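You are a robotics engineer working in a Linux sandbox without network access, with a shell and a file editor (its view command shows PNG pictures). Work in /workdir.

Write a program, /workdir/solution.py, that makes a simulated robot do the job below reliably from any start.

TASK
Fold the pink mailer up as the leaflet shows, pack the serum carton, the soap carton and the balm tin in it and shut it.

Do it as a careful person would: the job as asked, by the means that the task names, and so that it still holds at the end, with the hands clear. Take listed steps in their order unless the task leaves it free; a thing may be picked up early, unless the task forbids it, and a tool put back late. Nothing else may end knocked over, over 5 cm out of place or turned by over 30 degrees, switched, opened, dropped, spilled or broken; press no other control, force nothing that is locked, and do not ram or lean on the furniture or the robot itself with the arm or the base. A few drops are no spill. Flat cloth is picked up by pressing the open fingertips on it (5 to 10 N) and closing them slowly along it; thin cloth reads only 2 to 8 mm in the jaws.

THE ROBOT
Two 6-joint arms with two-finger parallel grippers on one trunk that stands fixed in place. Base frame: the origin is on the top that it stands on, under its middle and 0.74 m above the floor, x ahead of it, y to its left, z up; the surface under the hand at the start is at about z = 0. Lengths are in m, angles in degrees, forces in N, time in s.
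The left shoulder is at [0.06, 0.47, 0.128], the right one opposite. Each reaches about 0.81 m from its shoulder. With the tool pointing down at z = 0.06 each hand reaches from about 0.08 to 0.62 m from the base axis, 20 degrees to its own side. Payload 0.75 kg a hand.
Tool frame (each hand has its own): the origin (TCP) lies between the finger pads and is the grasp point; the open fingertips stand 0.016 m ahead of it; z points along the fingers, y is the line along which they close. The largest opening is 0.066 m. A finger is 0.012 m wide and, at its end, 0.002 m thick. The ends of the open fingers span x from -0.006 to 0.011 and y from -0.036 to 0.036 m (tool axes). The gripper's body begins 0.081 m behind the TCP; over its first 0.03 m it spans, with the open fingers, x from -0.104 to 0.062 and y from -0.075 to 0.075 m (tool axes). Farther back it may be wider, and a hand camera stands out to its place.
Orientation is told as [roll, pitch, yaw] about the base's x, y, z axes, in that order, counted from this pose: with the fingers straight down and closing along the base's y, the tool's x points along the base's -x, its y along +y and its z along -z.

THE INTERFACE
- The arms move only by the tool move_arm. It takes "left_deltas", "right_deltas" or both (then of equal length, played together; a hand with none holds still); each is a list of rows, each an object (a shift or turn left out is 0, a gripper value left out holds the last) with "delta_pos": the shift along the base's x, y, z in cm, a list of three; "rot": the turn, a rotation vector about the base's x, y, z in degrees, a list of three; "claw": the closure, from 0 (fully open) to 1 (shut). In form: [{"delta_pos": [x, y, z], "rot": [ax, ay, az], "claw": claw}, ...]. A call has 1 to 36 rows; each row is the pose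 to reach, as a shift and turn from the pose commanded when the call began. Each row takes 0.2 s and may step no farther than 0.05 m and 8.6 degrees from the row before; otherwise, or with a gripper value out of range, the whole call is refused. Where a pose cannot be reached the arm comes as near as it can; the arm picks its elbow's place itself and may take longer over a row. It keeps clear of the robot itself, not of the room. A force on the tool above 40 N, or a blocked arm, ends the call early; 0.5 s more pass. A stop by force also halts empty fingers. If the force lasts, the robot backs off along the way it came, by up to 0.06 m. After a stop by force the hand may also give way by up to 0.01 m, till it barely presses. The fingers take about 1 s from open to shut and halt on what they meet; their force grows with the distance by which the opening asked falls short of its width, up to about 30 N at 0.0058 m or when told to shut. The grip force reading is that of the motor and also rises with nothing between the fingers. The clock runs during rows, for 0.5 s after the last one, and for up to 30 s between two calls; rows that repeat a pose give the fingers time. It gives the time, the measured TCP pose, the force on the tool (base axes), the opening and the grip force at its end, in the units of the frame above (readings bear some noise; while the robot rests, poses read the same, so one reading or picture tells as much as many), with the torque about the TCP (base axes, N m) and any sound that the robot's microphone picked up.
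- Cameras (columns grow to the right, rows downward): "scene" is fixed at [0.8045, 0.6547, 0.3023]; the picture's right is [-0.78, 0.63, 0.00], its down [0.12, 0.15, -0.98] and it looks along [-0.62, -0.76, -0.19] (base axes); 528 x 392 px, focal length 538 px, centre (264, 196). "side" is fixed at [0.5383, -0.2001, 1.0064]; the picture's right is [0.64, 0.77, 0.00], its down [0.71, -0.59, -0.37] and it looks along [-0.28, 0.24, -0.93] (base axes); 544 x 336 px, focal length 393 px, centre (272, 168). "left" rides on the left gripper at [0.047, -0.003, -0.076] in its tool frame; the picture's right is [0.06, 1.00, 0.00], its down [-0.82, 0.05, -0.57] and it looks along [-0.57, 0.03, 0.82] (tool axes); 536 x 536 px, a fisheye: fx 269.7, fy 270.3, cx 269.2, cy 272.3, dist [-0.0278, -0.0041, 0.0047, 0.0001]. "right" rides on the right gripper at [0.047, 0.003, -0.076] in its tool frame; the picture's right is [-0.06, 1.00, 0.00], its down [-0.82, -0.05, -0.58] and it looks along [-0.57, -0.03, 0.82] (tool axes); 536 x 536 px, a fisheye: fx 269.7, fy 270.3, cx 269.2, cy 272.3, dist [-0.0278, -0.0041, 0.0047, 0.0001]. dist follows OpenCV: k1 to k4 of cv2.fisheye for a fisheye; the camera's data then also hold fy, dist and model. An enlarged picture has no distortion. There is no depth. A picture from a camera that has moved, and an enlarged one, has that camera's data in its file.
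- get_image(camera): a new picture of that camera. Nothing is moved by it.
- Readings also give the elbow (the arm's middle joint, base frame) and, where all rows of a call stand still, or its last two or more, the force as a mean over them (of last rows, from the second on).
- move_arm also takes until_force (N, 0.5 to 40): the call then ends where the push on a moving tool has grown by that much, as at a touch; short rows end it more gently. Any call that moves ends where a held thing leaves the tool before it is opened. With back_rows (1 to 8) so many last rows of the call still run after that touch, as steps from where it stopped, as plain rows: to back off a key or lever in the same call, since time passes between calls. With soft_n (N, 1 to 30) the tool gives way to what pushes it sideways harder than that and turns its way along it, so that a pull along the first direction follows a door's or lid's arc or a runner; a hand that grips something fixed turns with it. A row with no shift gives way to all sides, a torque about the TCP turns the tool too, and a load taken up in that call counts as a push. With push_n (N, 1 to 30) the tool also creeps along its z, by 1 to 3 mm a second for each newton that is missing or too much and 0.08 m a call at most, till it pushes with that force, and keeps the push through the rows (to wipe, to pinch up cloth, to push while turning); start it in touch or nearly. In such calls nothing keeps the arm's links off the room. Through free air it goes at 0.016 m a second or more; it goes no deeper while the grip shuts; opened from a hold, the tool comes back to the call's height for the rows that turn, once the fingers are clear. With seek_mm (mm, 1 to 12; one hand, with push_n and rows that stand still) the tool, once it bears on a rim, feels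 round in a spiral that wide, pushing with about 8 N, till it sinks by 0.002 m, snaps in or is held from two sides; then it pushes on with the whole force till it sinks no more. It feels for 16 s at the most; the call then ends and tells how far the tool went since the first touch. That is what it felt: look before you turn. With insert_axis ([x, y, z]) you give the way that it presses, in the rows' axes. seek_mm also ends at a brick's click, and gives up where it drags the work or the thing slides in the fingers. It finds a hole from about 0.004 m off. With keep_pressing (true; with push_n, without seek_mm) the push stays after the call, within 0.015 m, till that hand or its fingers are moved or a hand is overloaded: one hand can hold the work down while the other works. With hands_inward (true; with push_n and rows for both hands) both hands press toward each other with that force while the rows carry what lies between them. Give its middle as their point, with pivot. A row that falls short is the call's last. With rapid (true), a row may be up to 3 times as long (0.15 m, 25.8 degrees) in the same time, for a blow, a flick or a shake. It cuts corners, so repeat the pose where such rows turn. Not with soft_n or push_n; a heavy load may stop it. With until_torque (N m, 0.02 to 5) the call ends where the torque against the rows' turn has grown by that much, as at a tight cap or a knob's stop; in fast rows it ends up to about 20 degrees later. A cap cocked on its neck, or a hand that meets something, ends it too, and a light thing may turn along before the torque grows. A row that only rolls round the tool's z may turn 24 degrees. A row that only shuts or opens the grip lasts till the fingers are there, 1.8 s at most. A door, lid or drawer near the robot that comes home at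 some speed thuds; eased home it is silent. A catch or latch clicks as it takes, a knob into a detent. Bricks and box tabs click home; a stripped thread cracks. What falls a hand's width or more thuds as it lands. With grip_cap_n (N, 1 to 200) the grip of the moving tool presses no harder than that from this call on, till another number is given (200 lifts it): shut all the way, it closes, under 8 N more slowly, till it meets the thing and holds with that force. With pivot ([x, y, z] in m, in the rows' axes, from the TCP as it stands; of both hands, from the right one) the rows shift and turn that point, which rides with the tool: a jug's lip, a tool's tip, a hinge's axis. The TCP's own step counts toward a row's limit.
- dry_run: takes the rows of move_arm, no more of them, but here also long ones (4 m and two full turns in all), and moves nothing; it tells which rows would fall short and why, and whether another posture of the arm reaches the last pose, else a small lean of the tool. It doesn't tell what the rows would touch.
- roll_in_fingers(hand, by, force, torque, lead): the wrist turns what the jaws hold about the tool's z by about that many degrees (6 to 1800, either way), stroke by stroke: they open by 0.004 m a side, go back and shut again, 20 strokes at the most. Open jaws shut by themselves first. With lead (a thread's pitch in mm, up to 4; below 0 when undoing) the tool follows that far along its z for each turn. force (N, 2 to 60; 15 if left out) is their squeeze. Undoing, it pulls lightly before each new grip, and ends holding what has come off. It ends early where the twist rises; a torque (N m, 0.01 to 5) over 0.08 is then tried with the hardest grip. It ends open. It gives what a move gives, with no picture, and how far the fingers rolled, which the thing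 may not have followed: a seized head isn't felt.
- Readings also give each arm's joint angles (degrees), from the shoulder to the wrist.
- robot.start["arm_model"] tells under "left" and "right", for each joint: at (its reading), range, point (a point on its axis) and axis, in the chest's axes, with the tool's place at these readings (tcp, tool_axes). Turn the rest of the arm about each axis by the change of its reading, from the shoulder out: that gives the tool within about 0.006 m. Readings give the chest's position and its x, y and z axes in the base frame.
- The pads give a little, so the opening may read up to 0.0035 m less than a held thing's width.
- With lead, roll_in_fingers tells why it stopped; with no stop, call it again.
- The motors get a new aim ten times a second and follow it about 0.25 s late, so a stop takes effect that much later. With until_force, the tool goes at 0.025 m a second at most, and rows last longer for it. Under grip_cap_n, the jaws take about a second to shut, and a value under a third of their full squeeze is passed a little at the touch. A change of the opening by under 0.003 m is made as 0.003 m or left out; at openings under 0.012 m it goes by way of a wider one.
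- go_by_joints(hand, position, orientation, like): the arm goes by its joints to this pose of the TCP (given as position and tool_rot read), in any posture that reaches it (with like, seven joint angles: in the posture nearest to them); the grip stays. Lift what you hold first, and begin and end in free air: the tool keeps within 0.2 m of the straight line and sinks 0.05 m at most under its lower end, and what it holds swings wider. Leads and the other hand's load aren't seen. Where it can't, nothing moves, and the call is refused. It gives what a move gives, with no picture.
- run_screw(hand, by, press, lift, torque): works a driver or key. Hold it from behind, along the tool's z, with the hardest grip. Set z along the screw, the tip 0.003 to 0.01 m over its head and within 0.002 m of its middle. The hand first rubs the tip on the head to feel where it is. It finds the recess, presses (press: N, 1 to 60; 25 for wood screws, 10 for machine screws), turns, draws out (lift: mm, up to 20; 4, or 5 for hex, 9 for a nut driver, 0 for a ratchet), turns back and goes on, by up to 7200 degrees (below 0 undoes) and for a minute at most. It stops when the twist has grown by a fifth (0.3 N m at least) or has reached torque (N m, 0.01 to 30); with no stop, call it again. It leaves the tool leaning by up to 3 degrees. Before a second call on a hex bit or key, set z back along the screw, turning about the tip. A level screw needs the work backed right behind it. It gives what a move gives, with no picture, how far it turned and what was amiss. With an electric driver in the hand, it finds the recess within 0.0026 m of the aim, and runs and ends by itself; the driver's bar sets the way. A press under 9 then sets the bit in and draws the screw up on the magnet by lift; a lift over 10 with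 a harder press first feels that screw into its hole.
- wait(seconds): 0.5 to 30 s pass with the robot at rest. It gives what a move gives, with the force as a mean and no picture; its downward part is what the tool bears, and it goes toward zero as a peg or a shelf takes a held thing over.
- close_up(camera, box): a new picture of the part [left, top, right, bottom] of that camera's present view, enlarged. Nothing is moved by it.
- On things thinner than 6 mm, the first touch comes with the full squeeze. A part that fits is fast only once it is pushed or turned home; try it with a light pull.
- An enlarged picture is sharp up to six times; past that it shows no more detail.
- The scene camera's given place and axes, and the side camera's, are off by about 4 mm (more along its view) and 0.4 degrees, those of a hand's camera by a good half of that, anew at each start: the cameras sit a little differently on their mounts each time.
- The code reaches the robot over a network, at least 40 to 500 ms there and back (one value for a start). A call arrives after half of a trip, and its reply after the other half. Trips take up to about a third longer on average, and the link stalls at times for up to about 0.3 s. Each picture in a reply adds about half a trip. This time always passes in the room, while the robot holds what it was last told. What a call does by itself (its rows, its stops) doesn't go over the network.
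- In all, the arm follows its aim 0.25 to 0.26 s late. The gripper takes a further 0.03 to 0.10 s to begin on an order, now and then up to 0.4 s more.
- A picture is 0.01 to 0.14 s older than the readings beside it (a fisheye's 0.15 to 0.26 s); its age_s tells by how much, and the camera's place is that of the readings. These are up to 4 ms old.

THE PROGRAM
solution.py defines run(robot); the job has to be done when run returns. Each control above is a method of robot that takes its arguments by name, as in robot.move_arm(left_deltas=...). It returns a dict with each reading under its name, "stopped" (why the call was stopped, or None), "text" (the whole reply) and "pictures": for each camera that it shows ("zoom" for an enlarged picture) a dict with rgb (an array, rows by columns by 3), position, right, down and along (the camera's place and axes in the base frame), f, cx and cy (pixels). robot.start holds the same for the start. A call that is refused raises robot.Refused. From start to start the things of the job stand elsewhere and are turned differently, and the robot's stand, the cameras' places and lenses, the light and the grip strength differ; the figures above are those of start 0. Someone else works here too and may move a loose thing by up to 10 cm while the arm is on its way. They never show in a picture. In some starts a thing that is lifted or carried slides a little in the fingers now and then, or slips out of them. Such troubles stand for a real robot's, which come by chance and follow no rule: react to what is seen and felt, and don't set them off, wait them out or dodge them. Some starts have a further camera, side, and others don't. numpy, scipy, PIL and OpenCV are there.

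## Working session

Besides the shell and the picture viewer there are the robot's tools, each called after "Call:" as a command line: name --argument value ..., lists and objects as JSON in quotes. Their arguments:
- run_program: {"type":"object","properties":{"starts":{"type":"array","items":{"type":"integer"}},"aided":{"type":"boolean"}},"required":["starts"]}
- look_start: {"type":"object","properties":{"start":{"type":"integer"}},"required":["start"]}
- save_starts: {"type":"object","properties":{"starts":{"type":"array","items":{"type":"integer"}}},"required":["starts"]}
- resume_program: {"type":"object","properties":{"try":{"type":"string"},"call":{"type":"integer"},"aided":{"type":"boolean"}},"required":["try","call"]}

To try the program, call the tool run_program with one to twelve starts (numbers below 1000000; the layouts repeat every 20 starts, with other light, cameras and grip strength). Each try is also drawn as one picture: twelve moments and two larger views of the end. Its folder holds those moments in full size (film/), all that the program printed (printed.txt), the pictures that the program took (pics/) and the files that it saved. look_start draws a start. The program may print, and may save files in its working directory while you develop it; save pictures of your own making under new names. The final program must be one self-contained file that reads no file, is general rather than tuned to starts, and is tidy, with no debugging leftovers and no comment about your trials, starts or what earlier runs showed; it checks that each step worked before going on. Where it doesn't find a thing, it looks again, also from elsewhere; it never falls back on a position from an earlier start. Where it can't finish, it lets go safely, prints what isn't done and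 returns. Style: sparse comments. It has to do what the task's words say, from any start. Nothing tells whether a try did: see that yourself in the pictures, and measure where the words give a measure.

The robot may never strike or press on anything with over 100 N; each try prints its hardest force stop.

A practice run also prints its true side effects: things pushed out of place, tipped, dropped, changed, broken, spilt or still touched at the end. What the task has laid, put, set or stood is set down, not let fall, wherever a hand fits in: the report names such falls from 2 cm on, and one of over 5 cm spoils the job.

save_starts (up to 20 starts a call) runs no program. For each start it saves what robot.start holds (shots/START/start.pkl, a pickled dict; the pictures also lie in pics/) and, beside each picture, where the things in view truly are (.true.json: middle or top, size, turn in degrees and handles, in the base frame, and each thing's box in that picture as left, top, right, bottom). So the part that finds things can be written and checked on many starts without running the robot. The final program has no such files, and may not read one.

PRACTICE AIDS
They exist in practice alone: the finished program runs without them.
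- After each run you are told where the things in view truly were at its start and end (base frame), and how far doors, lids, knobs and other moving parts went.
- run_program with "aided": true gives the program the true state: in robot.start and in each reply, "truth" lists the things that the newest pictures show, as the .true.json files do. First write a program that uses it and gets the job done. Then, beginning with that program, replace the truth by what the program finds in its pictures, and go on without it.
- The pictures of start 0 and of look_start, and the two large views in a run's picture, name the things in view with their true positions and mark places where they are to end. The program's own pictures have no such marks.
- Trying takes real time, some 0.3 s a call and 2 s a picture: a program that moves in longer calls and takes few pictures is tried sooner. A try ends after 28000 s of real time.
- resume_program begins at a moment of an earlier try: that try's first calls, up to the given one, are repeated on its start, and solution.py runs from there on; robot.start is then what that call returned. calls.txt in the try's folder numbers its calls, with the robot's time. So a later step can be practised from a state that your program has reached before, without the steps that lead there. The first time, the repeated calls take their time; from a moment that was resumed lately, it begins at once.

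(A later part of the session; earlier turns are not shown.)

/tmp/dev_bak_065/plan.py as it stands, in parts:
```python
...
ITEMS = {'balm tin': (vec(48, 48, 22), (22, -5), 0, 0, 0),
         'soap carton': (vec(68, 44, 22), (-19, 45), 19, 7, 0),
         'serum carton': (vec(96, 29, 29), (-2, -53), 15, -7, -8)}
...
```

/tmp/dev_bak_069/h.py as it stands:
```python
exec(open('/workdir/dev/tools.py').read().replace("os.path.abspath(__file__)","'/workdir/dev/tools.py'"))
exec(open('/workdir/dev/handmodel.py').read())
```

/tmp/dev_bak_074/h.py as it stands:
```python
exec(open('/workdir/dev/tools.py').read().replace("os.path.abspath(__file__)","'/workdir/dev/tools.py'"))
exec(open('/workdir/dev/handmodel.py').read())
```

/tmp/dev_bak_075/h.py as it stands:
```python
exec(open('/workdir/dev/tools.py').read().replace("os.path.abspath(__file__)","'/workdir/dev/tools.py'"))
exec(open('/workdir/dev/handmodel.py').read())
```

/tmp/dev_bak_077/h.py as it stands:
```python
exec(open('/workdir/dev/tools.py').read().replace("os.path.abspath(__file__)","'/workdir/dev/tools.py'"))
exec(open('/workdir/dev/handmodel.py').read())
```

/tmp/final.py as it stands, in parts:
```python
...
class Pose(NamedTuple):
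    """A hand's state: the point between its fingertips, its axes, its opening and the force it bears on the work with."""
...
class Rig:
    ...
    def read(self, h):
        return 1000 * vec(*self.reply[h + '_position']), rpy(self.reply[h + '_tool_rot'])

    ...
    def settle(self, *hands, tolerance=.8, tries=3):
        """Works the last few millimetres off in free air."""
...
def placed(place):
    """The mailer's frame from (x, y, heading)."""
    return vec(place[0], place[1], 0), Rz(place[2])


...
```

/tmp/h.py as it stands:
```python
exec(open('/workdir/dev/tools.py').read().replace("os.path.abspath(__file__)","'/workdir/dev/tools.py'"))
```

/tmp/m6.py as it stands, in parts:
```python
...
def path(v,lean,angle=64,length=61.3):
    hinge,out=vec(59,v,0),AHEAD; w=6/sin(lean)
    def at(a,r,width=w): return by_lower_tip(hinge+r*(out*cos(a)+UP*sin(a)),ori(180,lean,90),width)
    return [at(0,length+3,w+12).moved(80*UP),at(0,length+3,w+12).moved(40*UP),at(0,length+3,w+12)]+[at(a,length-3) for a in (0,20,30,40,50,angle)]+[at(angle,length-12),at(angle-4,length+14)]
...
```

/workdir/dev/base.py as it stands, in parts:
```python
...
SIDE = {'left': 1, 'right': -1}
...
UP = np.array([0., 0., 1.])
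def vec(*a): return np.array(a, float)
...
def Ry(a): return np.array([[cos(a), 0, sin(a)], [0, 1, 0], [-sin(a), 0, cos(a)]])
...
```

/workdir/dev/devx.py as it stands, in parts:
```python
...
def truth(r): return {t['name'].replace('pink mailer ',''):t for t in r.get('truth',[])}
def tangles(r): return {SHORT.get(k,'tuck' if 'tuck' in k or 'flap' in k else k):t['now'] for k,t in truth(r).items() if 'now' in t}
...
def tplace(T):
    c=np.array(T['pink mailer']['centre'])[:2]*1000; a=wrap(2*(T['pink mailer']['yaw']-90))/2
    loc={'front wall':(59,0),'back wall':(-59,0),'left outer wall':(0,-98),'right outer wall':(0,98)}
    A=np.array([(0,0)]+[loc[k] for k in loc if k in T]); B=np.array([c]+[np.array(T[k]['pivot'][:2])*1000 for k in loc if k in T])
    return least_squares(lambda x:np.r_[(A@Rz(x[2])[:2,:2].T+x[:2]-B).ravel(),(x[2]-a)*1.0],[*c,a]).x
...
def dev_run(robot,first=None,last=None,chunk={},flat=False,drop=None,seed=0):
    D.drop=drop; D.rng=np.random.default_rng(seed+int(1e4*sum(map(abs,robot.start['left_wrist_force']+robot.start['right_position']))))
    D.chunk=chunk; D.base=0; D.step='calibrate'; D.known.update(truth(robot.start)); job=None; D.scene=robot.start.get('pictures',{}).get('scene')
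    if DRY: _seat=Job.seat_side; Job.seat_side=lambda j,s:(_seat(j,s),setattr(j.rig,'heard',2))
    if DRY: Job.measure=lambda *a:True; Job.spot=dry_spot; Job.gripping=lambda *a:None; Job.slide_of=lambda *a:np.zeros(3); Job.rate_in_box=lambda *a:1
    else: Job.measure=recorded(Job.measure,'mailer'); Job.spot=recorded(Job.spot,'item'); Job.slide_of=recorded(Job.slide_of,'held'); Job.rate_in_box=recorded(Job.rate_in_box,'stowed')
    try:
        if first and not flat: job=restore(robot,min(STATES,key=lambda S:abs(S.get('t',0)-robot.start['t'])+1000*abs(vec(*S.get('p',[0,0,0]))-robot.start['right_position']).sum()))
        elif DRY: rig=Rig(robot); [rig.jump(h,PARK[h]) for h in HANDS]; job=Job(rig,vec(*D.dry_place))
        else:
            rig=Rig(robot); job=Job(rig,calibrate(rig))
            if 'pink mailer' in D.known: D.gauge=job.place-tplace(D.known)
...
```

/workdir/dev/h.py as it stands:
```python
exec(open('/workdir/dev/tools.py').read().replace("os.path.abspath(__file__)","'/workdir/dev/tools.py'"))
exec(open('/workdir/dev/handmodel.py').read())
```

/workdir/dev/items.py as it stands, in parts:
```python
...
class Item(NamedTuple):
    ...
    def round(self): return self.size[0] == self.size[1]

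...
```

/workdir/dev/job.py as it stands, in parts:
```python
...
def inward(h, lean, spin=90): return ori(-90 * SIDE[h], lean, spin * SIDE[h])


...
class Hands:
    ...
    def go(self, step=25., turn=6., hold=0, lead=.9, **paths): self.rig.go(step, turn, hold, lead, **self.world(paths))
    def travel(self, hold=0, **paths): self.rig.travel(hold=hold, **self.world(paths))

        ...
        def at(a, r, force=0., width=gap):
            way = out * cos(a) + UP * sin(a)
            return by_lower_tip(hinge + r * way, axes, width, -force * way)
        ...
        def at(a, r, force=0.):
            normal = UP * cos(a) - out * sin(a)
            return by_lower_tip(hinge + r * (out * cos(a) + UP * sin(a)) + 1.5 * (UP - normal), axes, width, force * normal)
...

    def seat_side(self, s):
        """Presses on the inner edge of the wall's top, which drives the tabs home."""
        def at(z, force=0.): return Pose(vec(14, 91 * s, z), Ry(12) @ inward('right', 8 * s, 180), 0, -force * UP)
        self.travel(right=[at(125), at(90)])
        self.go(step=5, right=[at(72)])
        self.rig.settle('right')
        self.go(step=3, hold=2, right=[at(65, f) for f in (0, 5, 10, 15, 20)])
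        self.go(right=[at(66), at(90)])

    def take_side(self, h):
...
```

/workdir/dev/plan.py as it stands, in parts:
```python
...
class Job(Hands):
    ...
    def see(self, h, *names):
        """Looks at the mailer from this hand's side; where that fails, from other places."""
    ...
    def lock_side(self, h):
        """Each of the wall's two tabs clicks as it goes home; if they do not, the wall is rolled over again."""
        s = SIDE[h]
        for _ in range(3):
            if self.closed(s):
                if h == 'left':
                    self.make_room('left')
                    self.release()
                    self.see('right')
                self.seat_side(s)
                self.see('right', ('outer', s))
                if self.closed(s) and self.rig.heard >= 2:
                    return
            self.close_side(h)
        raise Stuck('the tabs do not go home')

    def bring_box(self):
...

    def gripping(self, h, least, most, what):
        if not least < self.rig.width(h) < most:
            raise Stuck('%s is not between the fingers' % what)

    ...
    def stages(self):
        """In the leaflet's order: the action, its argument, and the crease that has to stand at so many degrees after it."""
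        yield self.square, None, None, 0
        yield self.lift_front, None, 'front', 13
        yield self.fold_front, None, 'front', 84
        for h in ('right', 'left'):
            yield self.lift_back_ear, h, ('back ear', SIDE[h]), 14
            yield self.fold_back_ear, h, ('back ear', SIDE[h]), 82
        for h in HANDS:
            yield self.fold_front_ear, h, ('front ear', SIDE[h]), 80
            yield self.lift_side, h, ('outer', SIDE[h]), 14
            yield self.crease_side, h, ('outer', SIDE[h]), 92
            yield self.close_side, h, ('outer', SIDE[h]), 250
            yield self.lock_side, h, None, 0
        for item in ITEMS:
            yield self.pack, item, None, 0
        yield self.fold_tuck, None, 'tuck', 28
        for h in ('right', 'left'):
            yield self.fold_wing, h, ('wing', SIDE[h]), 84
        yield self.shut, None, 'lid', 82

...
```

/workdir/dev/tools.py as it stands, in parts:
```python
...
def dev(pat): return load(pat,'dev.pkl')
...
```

View /workdir/runs/077_start112/film.png

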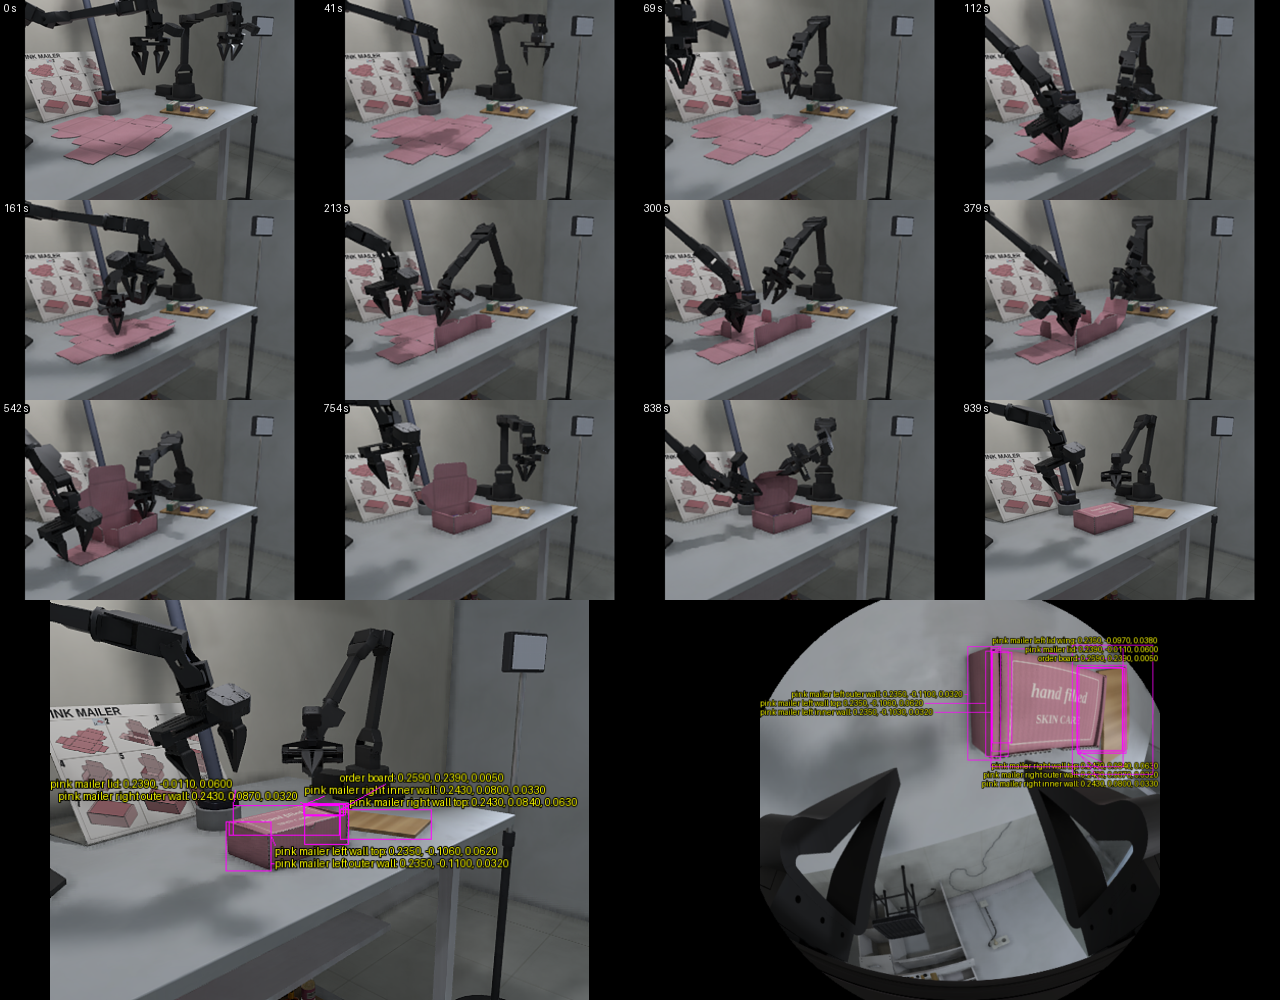

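```bash
cd /workdir; ls runs/077_start112 runs/077_start112/film; ls runs/077_start112/pics | tail -5; grep -n -i "left the tool\|thud" runs/077_start112/calls.txt | head; tail -5 runs/077_start112/calls.txt
```

```text
runs/077_start112:
calls.txt
film
film.png
pics
printed.txt
solution.py

runs/077_start112/film:
00_0s.png
01_41s.png
02_69s.png
03_112s.png
04_161s.png
05_213s.png
06_300s.png
07_379s.png
08_542s.png
09_754s.png
10_838s.png
11_939s.png
544_zoom.png
558_right.json
558_right.png
559_zoom.json
559_zoom.png
504 931.6 s move_arm
505 933.0 s move_arm
506 938.5 s move_arm
507 938.7 s get_image
508 939.0 s close_up
```

```bash
cd /workdir && cat > /tmp/ends.py <<'E'
import glob,sys,cv2,numpy as np
ims=[]
for d in sorted(sum([glob.glob(f'/workdir/runs/{r}_start*') for r in sys.argv[1:]],[])):
    f=sorted(glob.glob(d+'/pics/*_zoom.png'))[-1]; im=cv2.imread(f); h,w=im.shape[:2]
    im=cv2.resize(im[int(h*.2):int(h*.95),int(w*.1):int(w*.9)],(400,280),interpolation=cv2.INTER_AREA)
    cv2.putText(im,d.split('/')[-1],(5,18),0,.55,(0,255,255),1); ims.append(im)
while len(ims)%4: ims.append(0*ims[0])
cv2.imwrite('/tmp/ends.png',np.vstack([np.hstack(ims[i:i+4]) for i in range(0,len(ims),4)]))
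E
python3 /tmp/ends.py 077; cat runs/077_start112/printed.txt
```

```text
Starting a step anew, as stopped in row 5 (left hand): the held thing left the tool; the commanded pose is now the measured one
The mailer is folded, packed and shut.
```

View /tmp/ends.png

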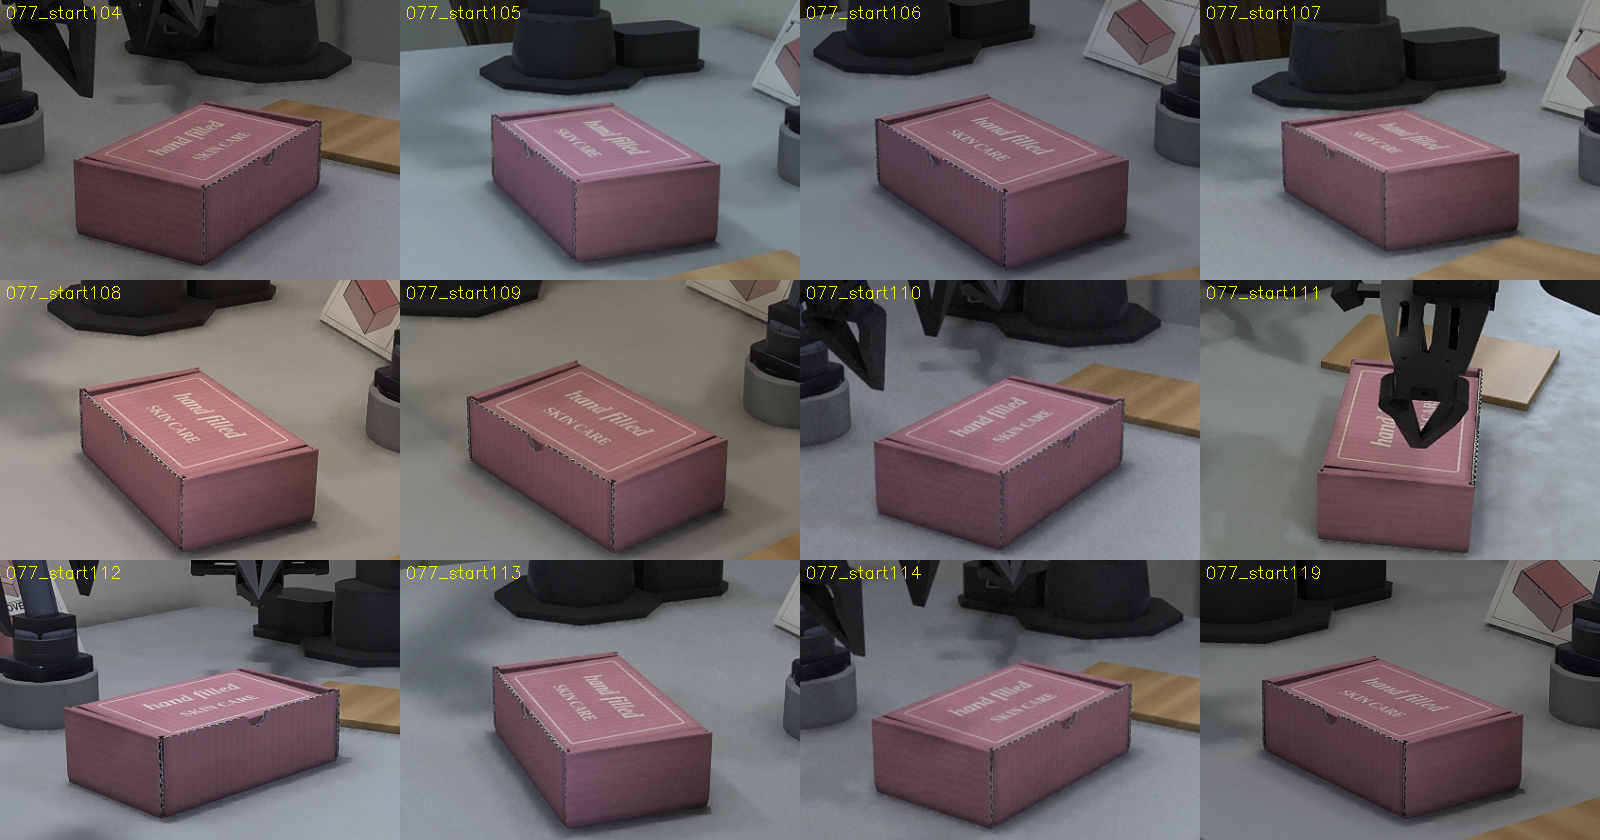

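```bash
cd /workdir && cat > /tmp/w1.py <<'E'
exec(open('/workdir/dev/h.py').read())
for f in sorted(sum([glob.glob(f'/workdir/runs/{r}_start*') for r in sys.argv[1:]],[])):
    pat=os.path.basename(f); d=dev(pat); out={1:[],-1:[]}
    marks=sorted((S['calls'],n) for n,S in d['marks'].items())
    for i,e in enumerate(d['log'],1):
        F=tangles(e['reply']); st=[n for c,n in marks if c<i][-1:] 
        for s in (1,-1):
            if F.get(('outer',s),0)>80 and ('top',s) in F:
                a=round(F['top',s])
                if not out[s] or abs(out[s][-1][1]-a)>=2: out[s].append((st[0][:12]+':'+[n for n,_ in e['stack'] if n not in('_call','look','zoom','g','against','limit_grip','measure')][-1][:9],a))
    print(pat,' '.join('%s=%d'%x for x in out[1][-5:]),'\n      |',' '.join('%s=%d'%x for x in out[-1][-4:]))
E
python3 /tmp/w1.py 075 076 2>&1 | cut -c1-260
```

```text
075_start80 close_side_l:along_sid=86 close_side_l:roll_side=98 close_side_l:roll_side=81 lock_side_le:seat_side=95 lift_side_ri:lift=93 
      | close_side_r:roll_side=98 close_side_r:roll_side=69 close_side_r:leave_sid=77 lock_side_ri:seat_side=95
075_start81 close_side_l:roll_side=98 close_side_l:roll_side=80 close_side_l:roll_side=82 lock_side_le:seat_side=95 crease_side_:along_sid=93 
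      | close_side_r:roll_side=98 close_side_r:roll_side=71 close_side_r:leave_sid=77 lock_side_ri:seat_side=95
075_start82 close_side_l:leave_sid=77 lock_side_le:seat_side=86 lock_side_le:seat_side=88 crease_side_:along_sid=90 fold_wing_le:leave_tuc=88 
      | close_side_r:roll_side=98 close_side_r:roll_side=70 close_side_r:leave_sid=76 lock_side_ri:seat_side=95
075_start83 close_side_l:along_sid=90 close_side_l:roll_side=98 close_side_l:roll_side=80 lock_side_le:seat_side=95 bring_box:let_side_=93 
      | close_side_r:roll_side=72 close_side_r:leave_sid=76 close_side_r:leave_sid=79 lock_side_ri:seat_side=95
075_start84 close_side_l:roll_side=71 close_side_l:leave_sid=73 close_side_l:leave_sid=75 lock_side_le:seat_side=86 lock_side_le:seat_side=88 
      | close_side_r:leave_sid=76 close_side_r:leave_sid=80 close_side_r:leave_sid=82 lock_side_ri:seat_side=95
075_start85 close_side_l:leave_sid=72 close_side_l:leave_sid=74 close_side_l:leave_sid=76 lock_side_le:seat_side=85 lock_side_le:seat_side=87 
      | close_side_r:roll_side=70 close_side_r:leave_sid=72 close_side_r:leave_sid=77 lock_side_ri:seat_side=95
075_start86 close_side_l:roll_side=56 close_side_l:along_sid=98 close_side_l:roll_side=80 lock_side_le:seat_side=95 bring_box:let_side_=93 
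      | close_side_r:roll_side=98 close_side_r:roll_side=70 close_side_r:leave_sid=76 lock_side_ri:seat_side=95
075_start87 close_side_l:along_sid=91 close_side_l:roll_side=97 close_side_l:roll_side=77 close_side_l:leave_sid=79 lock_side_le:seat_side=88 
      | close_side_r:leave_sid=72 close_side_r:leave_sid=74 close_side_r:leave_sid=80 lock_side_ri:seat_side=95
075_start88 close_side_l:along_sid=90 close_side_l:roll_side=92 close_side_l:roll_side=77 lock_side_le:seat_side=85 lock_side_le:seat_side=87 
      | close_side_r:leave_sid=73 close_side_r:leave_sid=78 close_side_r:leave_sid=80 lock_side_ri:seat_side=95
075_start89 close_side_l:roll_side=98 close_side_l:roll_side=81 lock_side_le:seat_side=95 bring_box:let_side_=93 pack_serum:pack=91 
      | close_side_r:roll_side=98 close_side_r:roll_side=69 close_side_r:leave_sid=77 lock_side_ri:seat_side=95
075_start90 close_side_l:along_sid=87 close_side_l:roll_side=98 close_side_l:roll_side=70 close_side_l:leave_sid=77 lock_side_le:seat_side=88 
      | close_side_r:roll_side=98 close_side_r:roll_side=79 close_side_r:leave_sid=81 lock_side_ri:seat_side=95
075_start91 close_side_l:roll_side=97 close_side_l:roll_side=79 close_side_l:roll_side=81 lock_side_le:seat_side=95 lift_side_ri:lift=93 
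      | close_side_r:roll_side=98 close_side_r:roll_side=78 close_side_r:leave_sid=80 lock_side_ri:seat_side=95
076_start100 close_side_l:along_sid=88 close_side_l:roll_side=98 close_side_l:roll_side=80 lock_side_le:seat_side=94 pack_serum:clear_wal=92 
      | close_side_r:roll_side=98 close_side_r:roll_side=71 close_side_r:leave_sid=78 lock_side_ri:seat_side=95
076_start101 close_side_l:along_sid=83 close_side_l:roll_side=98 close_side_l:roll_side=80 lock_side_le:seat_side=95 pack_serum:let_side_=93 
      | close_side_r:roll_side=98 close_side_r:roll_side=70 close_side_r:leave_sid=77 lock_side_ri:seat_side=95
076_start102 pack_balm:_dropping=93 fold_tuck:take_side=95 fold_tuck:let_side_=93 fold_tuck:let_side_=91 fold_tuck:let_side_=89 
      | close_side_r:leave_sid=76 close_side_r:leave_sid=78 close_side_r:leave_sid=80 lock_side_ri:seat_side=95
076_start103 close_side_l:along_sid=86 close_side_l:roll_side=98 close_side_l:roll_side=82 lock_side_le:seat_side=95 lift_side_ri:lift=93 
      | close_side_r:roll_side=70 close_side_r:leave_sid=72 close_side_r:leave_sid=78 lock_side_ri:seat_side=95
076_start92 close_side_l:along_sid=84 close_side_l:roll_side=97 close_side_l:roll_side=79 lock_side_le:seat_side=95 pack_serum:let_side_=93 
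      | close_side_r:roll_side=70 close_side_r:leave_sid=75 lock_side_ri:seat_side=95 shut:_dropping=93
076_start93 close_side_l:leave_sid=75 close_side_l:leave_sid=80 lock_side_le:seat_side=95 lift_side_ri:lift=93 pack_serum:pack=91 
      | close_side_r:roll_side=98 close_side_r:roll_side=70 close_side_r:leave_sid=78 lock_side_ri:seat_side=95
076_start94 close_side_l:roll_side=71 close_side_l:leave_sid=75 lock_side_le:seat_side=85 fold_front_e:take_side=87 pack_soap:let_side_=85 
      | close_side_r:roll_side=73 close_side_r:leave_sid=77 close_side_r:leave_sid=79 lock_side_ri:seat_side=95
076_start95 close_side_l:roll_side=98 close_side_l:roll_side=70 close_side_l:leave_sid=76 lock_side_le:seat_side=85 lock_side_le:seat_side=87 
      | close_side_r:roll_side=71 close_side_r:leave_sid=77 lock_side_ri:seat_side=95 shut:_dropping=93
076_start96 close_side_l:along_sid=88 close_side_l:roll_side=98 close_side_l:roll_side=80 lock_side_le:seat_side=94 pack_balm:pack=92 
      | close_side_r:roll_side=70 close_side_r:leave_sid=75 close_side_r:leave_sid=80 lock_side_ri:seat_side=95
076_start97 close_side_l:roll_side=70 close_side_l:leave_sid=72 close_side_l:leave_sid=77 lock_side_le:seat_side=84 lock_side_le:seat_side=86 
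      | close_side_r:roll_side=70 close_side_r:leave_sid=72 close_side_r:leave_sid=78 lock_side_ri:seat_side=95
076_start98 close_side_l:roll_side=97 close_side_l:roll_side=70 close_side_l:leave_sid=72 close_side_l:leave_sid=76 lock_side_le:seat_side=86 
      | close_side_r:leave_sid=76 close_side_r:leave_sid=79 close_side_r:leave_sid=81 lock_side_ri:seat_side=95
076_start99 close_side_l:roll_side=95 close_side_l:roll_side=70 close_side_l:leave_sid=74 lock_side_le:seat_side=83 lock_side_le:seat_side=86 
      | close_side_r:roll_side=70 close_side_r:leave_sid=72 lock_side_ri:seat_side=95 fold_wing_le:_dropping=93
```

```bash
cd /workdir && cat > /tmp/w2.py <<'E'
exec(open('/workdir/dev/h.py').read())
for f in sorted(sum([glob.glob(f'/workdir/runs/{r}_start*') for r in sys.argv[1:]],[])):
    pat=os.path.basename(f); d=dev(pat); known={}; line=''
    for i,e in enumerate(d['log'],1):
        known.update(truth(e['reply'])); st=[n for n,_ in e['stack']]
        if 'seat_side' in st and e['aim']['right'][3][2]<-15:
            pl=tplace(known)+d['gauge']; p,R=placed(pl); at=R.T@(e['pose']['right'][0]-p); s=1 if at[1]>0 else -1; F=tangles({'truth':known.values()})
            line+=' | s%+d at %s top %.0f inner %.0f outer %.0f back %.0f F%s'%(s,at,F['top',s],F['inner',s],F['outer',s],F['back'],vec(*e['reply']['right_wrist_force']).round())
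    print(pat[4:],line)
E
python3 /tmp/w2.py 075 076 2>&1 | cut -c1-260
```

```text
start80  | s+1 at [12.5 90.4 63.5] top 95 inner 86 outer 90 back 90 F[ 1.  0. 29.] | s-1 at [ 13.3 -89.5  62.8] top 95 inner 86 outer 90 back 90 F[ 3.  2. 25.]
start81  | s+1 at [12.8 89.8 62.5] top 95 inner 86 outer 90 back 90 F[ 2.  2. 29.] | s-1 at [ 12.8 -89.7  62.8] top 95 inner 85 outer 90 back 89 F[ 4.  4. 27.]
start82  | s+1 at [13.  88.9 64.3] top 86 inner 93 outer 90 back 84 F[ 2.  2. 30.] | s-1 at [ 12.6 -92.3  63.5] top 95 inner 86 outer 90 back 87 F[ 3.  4. 27.]
start83  | s+1 at [12.2 87.4 63.3] top 95 inner 86 outer 90 back 90 F[ 2.  0. 29.] | s-1 at [ 14.2 -89.3  62.8] top 95 inner 86 outer 90 back 90 F[ 1.  3. 24.]
start84  | s+1 at [12.6 91.7 64.1] top 86 inner 94 outer 90 back 84 F[ 2.  2. 26.] | s-1 at [ 13.7 -89.7  62.9] top 95 inner 85 outer 90 back 89 F[ 4.  4. 24.]
start85  | s+1 at [12.9 89.3 64.3] top 85 inner 94 outer 90 back 84 F[ 0.  1. 26.] | s-1 at [ 13.8 -90.5  62.9] top 95 inner 85 outer 90 back 87 F[ 5.  4. 28.]
start86  | s+1 at [11.8 90.  63.2] top 95 inner 85 outer 90 back 90 F[ 2.  1. 28.] | s-1 at [ 12.9 -89.3  62.3] top 95 inner 85 outer 90 back 90 F[ 4.  3. 26.]
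start87  | s+1 at [13.6 90.7 64.4] top 88 inner 91 outer 90 back 84 F[-0. -3. 27.] | s-1 at [ 13.1 -88.3  62.9] top 95 inner 86 outer 90 back 89 F[ 2.  4. 24.]
start88  | s+1 at [11.1 90.6 64.3] top 85 inner 94 outer 90 back 84 F[ 1.  0. 27.] | s-1 at [ 13.9 -90.8  62.3] top 95 inner 85 outer 90 back 87 F[ 5.  5. 25.]
start89  | s+1 at [12.6 89.6 63.3] top 95 inner 85 outer 90 back 90 F[ 1. -0. 30.] | s-1 at [ 12.8 -90.7  62.9] top 95 inner 85 outer 90 back 90 F[ 2.  4. 26.]
start90  | s+1 at [12.7 90.3 64.5] top 88 inner 92 outer 90 back 84 F[ 3.  2. 31.] | s-1 at [ 14.1 -91.   63. ] top 95 inner 85 outer 90 back 89 F[ 3.  3. 28.]
start91  | s+1 at [14.1 88.4 62.6] top 95 inner 86 outer 90 back 90 F[ 1.  1. 29.] | s-1 at [ 14.2 -90.8  63. ] top 95 inner 85 outer 90 back 89 F[ 4.  4. 25.]
start100  | s+1 at [13.4 91.6 63.8] top 94 inner 86 outer 90 back 90 F[ 0.  2. 26.] | s-1 at [ 14.  -88.1  62.7] top 95 inner 86 outer 90 back 89 F[ 3.  4. 24.]
start101  | s+1 at [12.5 91.2 63.2] top 95 inner 85 outer 90 back 90 F[ 2.  1. 30.] | s-1 at [ 12.7 -90.4  62.6] top 95 inner 85 outer 90 back 90 F[ 3.  5. 27.]
start102  | s+1 at [11.7 88.6 64.4] top 86 inner 93 outer 90 back 84 F[ 2. -0. 25.] | s-1 at [ 14.1 -92.3  63.4] top 95 inner 85 outer 90 back 87 F[ 3.  3. 30.]
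start103  | s+1 at [11.3 89.7 63.4] top 95 inner 86 outer 90 back 90 F[ 1.  1. 27.] | s-1 at [ 13.9 -89.7  62.9] top 95 inner 85 outer 90 back 90 F[ 4.  2. 25.]
start92  | s+1 at [12.5 90.5 63.8] top 95 inner 85 outer 90 back 88 F[ 2. -0. 31.] | s-1 at [ 13.3 -90.5  63.3] top 95 inner 85 outer 90 back 88 F[ 2.  3. 28.]
start93  | s+1 at [10.  89.6 63.5] top 95 inner 86 outer 90 back 90 F[ 2.  0. 30.] | s-1 at [ 12.6 -90.8  63.4] top 95 inner 85 outer 90 back 90 F[ 3.  3. 28.]
start94  | s+1 at [13.1 92.1 64.9] top 85 inner 94 outer 90 back 84 F[ 1.  0. 26.] | s-1 at [ 13.3 -88.6  62.5] top 95 inner 86 outer 90 back 87 F[ 4.  4. 25.]
start95  | s+1 at [13.1 90.1 64.2] top 85 inner 94 outer 90 back 84 F[ 2.  1. 30.] | s-1 at [ 13.1 -93.6  63.4] top 95 inner 86 outer 90 back 87 F[ 2.  2. 27.]
start96  | s+1 at [13.3 89.4 63.1] top 94 inner 86 outer 90 back 90 F[ 2.  1. 24.] | s-1 at [ 13.7 -90.8  63.1] top 95 inner 86 outer 90 back 90 F[ 4.  1. 29.]
start97  | s+1 at [13.5 89.2 64.2] top 84 inner 95 outer 90 back 84 F[ 1.  1. 24.] | s-1 at [ 14.3 -92.3  63.2] top 95 inner 85 outer 90 back 87 F[ 2.  3. 26.]
start98  | s+1 at [13.2 93.4 65.1] top 86 inner 94 outer 90 back 84 F[ 2.  1. 25.] | s-1 at [ 14.1 -87.9  62.7] top 95 inner 85 outer 90 back 89 F[ 3.  4. 25.]
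start99  | s+1 at [15.7 91.5 64.6] top 83 inner 96 outer 90 back 83 F[ 1.  1. 25.] | s-1 at [ 14.8 -90.5  62.7] top 95 inner 86 outer 90 back 87 F[ 4.  3. 28.]
```

```bash
cd /workdir && python3 - <<'E'
p='dev/job.py'; s=open(p).read()
s=s.replace('''    def seat_side(self, s):
        """Presses on the inner edge of the wall's top, which drives the tabs home."""
        def at(z, force=0.): return Pose(vec(14, 91 * s, z), Ry(12) @ inward('right', 8 * s, 180), 0, -force * UP)
        self.travel(right=[at(125), at(90)])
        self.go(step=5, right=[at(72)])
        self.rig.settle('right')
        self.go(step=3, hold=2, right=[at(65, f) for f in (0, 5, 10, 15, 20)])
        self.go(right=[at(66), at(90)])
''','''    def seat_side(self, h, s):
        """Presses on the inner edge of the wall's top, which drives the tabs home."""
        def at(z, force=0.): return Pose(vec(14, 91 * s, z), Ry(12) @ inward(h, -8 * s * SIDE[h], 180), 0, -force * UP)
        self.travel(**{h: [at(125), at(90)]})
        self.go(step=5, **{h: [at(72)]})
        self.rig.settle(h)
        self.go(step=3, hold=2, **{h: [at(65, f) for f in (0, 5, 10, 15, 20)]})
        self.go(**{h: [at(66), at(90)]})
''')
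open(p,'w').write(s)
p='dev/plan.py'; s=open(p).read()
s=s.replace("self.seat_side(s)","self.seat_side('right', s)")
s=s.replace('''    def gripping(self, h, least''','''    def firm_side(self):
        """Till the second side wall stood, the sagging back wall's ear has kept the first one from going right down."""
        self.bring_box()
        self.seat_side('left', 1)
        self.see('left', ('outer', 1))

    def gripping(self, h, least''')
s=s.replace('''        for item in ITEMS:
            yield self.pack''','''        yield self.firm_side, None, None, 0
        for item in ITEMS:
            yield self.pack''')
open(p,'w').write(s)
p='dev/devx.py'; s=open(p).read()
s=s.replace("lambda j,s:(_seat(j,s)","lambda j,h,s:(_seat(j,h,s)")
open(p,'w').write(s)
E
./mk "" && python3 dev/sim.py 2>&1 | sed -n '/== lock_side_right/,/== fold_tuck/p;/clear\|dry\|Error\|Stuck/p'
cat > /tmp/mv.py <<'E'
exec(open('/workdir/dev/h.py').read())
for f in sorted(sum([glob.glob(f'/workdir/runs/{r}_start*') for r in sys.argv[1:]],[])):
    if not os.path.exists(f+'/dev.pkl'): continue
    pat=os.path.basename(f); d=dev(pat); last={}
    marks=sorted((S['calls'],n) for n,S in d['marks'].items())
    for i,e in enumerate(d['log'],d['base']+1):
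        T=truth(e['reply']); st=([n for c,n in marks if c<i] or ['calib'])[-1]; fn=[n for n,_ in e['stack'] if n not in('_call','look','zoom','g','against','limit_grip','measure','_dropping')]
        for k in ['pink mailer','order board']+[it.name for it in ITEMS]:
            if k in T:
                c=1000*vec(*T[k]['centre'])
                if k in last and np.linalg.norm((c-last[k][0])[:2])>14 and not (k=='pink mailer' and 'drag' in fn) and not(k in[it.name for it in ITEMS] and st[:4] in('pack','fold','shut') and (c[1]<100 or c[2]>40 or last[k][0][2]>40)):
                    print(pat,i,'(seen at %d)'%last[k][1],st,fn[-1],k,last[k][0],'->',c,'yaw',last[k][2],T[k]['yaw'])
                last[k]=c,i,T[k]['yaw']
E
python3 /tmp/mv.py 072 073 074 075 2>&1 | cut -c1-200 | head -60
```

```text
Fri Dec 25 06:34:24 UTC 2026
! 70 fold_back_ear/fold hands clear by 13 at row 20
! 71 fold_back_ear/fold hands clear by 15 at row 0
! 153 fold_front_ear/crease_front_ear hands clear by 15 at row 2
== lock_side_right
! 196 lock_side/seat_side right 3 from to- row 3 at [ 2. -0.  0.]
! 197 lock_side/seat_side right 1 from ou- row 5 at [-7.  4. -4.]
! 198 lock_side/seat_side right 4 from to- row 0 at [-2.  2. -0.]

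== firm_side
! 202 firm_side/bring_box/drag left 1 from ou+ row 0 at [ 6.  0. -4.]
! 203 firm_side/bring_box/drag left 1 from in+ row 2 at [ 2. -6. -8.]
! 204 bring_box/release/let_side_go left 1 from in+ row 0 at [ 2. -6. -8.]
! 209 firm_side/seat_side left 2 from in+ row 3 at [ 2. -0. -0.]
! 210 firm_side/seat_side left 0 from ou+ row 1 at [-5. -0.  0.]
! 211 firm_side/seat_side left 4 from in+ row 0 at [-2. -2.  0.]

== pack_serum
! 224 pack left 4 from frea- row 0 at [-25. -41. -44.]

== pack_soap

== pack_balm

== fold_tuck
dry ok 291 calls 647 s
075_start82 409 (seen at 408) pack_serum reach_for serum carton [204. 222.  24.] -> [257. 230.  24.] yaw 109.0 109.0
075_start86 385 (seen at 384) pack_soap settle soap carton [272. 225.  20.] -> [299. 226.  20.] yaw 69.0 72.0
075_start90 362 (seen at 361) pack_balm settle balm tin [343. 241.  20.] -> [330. 263.  20.] yaw 89.0 91.0
```

```bash
cd /workdir && ./mk "drop=(65,150)" && python3 dev/sim.py 2>&1 | grep -E "dry|Error|Stuck"
```

```text
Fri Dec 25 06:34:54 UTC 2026
dry ok 330 calls 721 s
```

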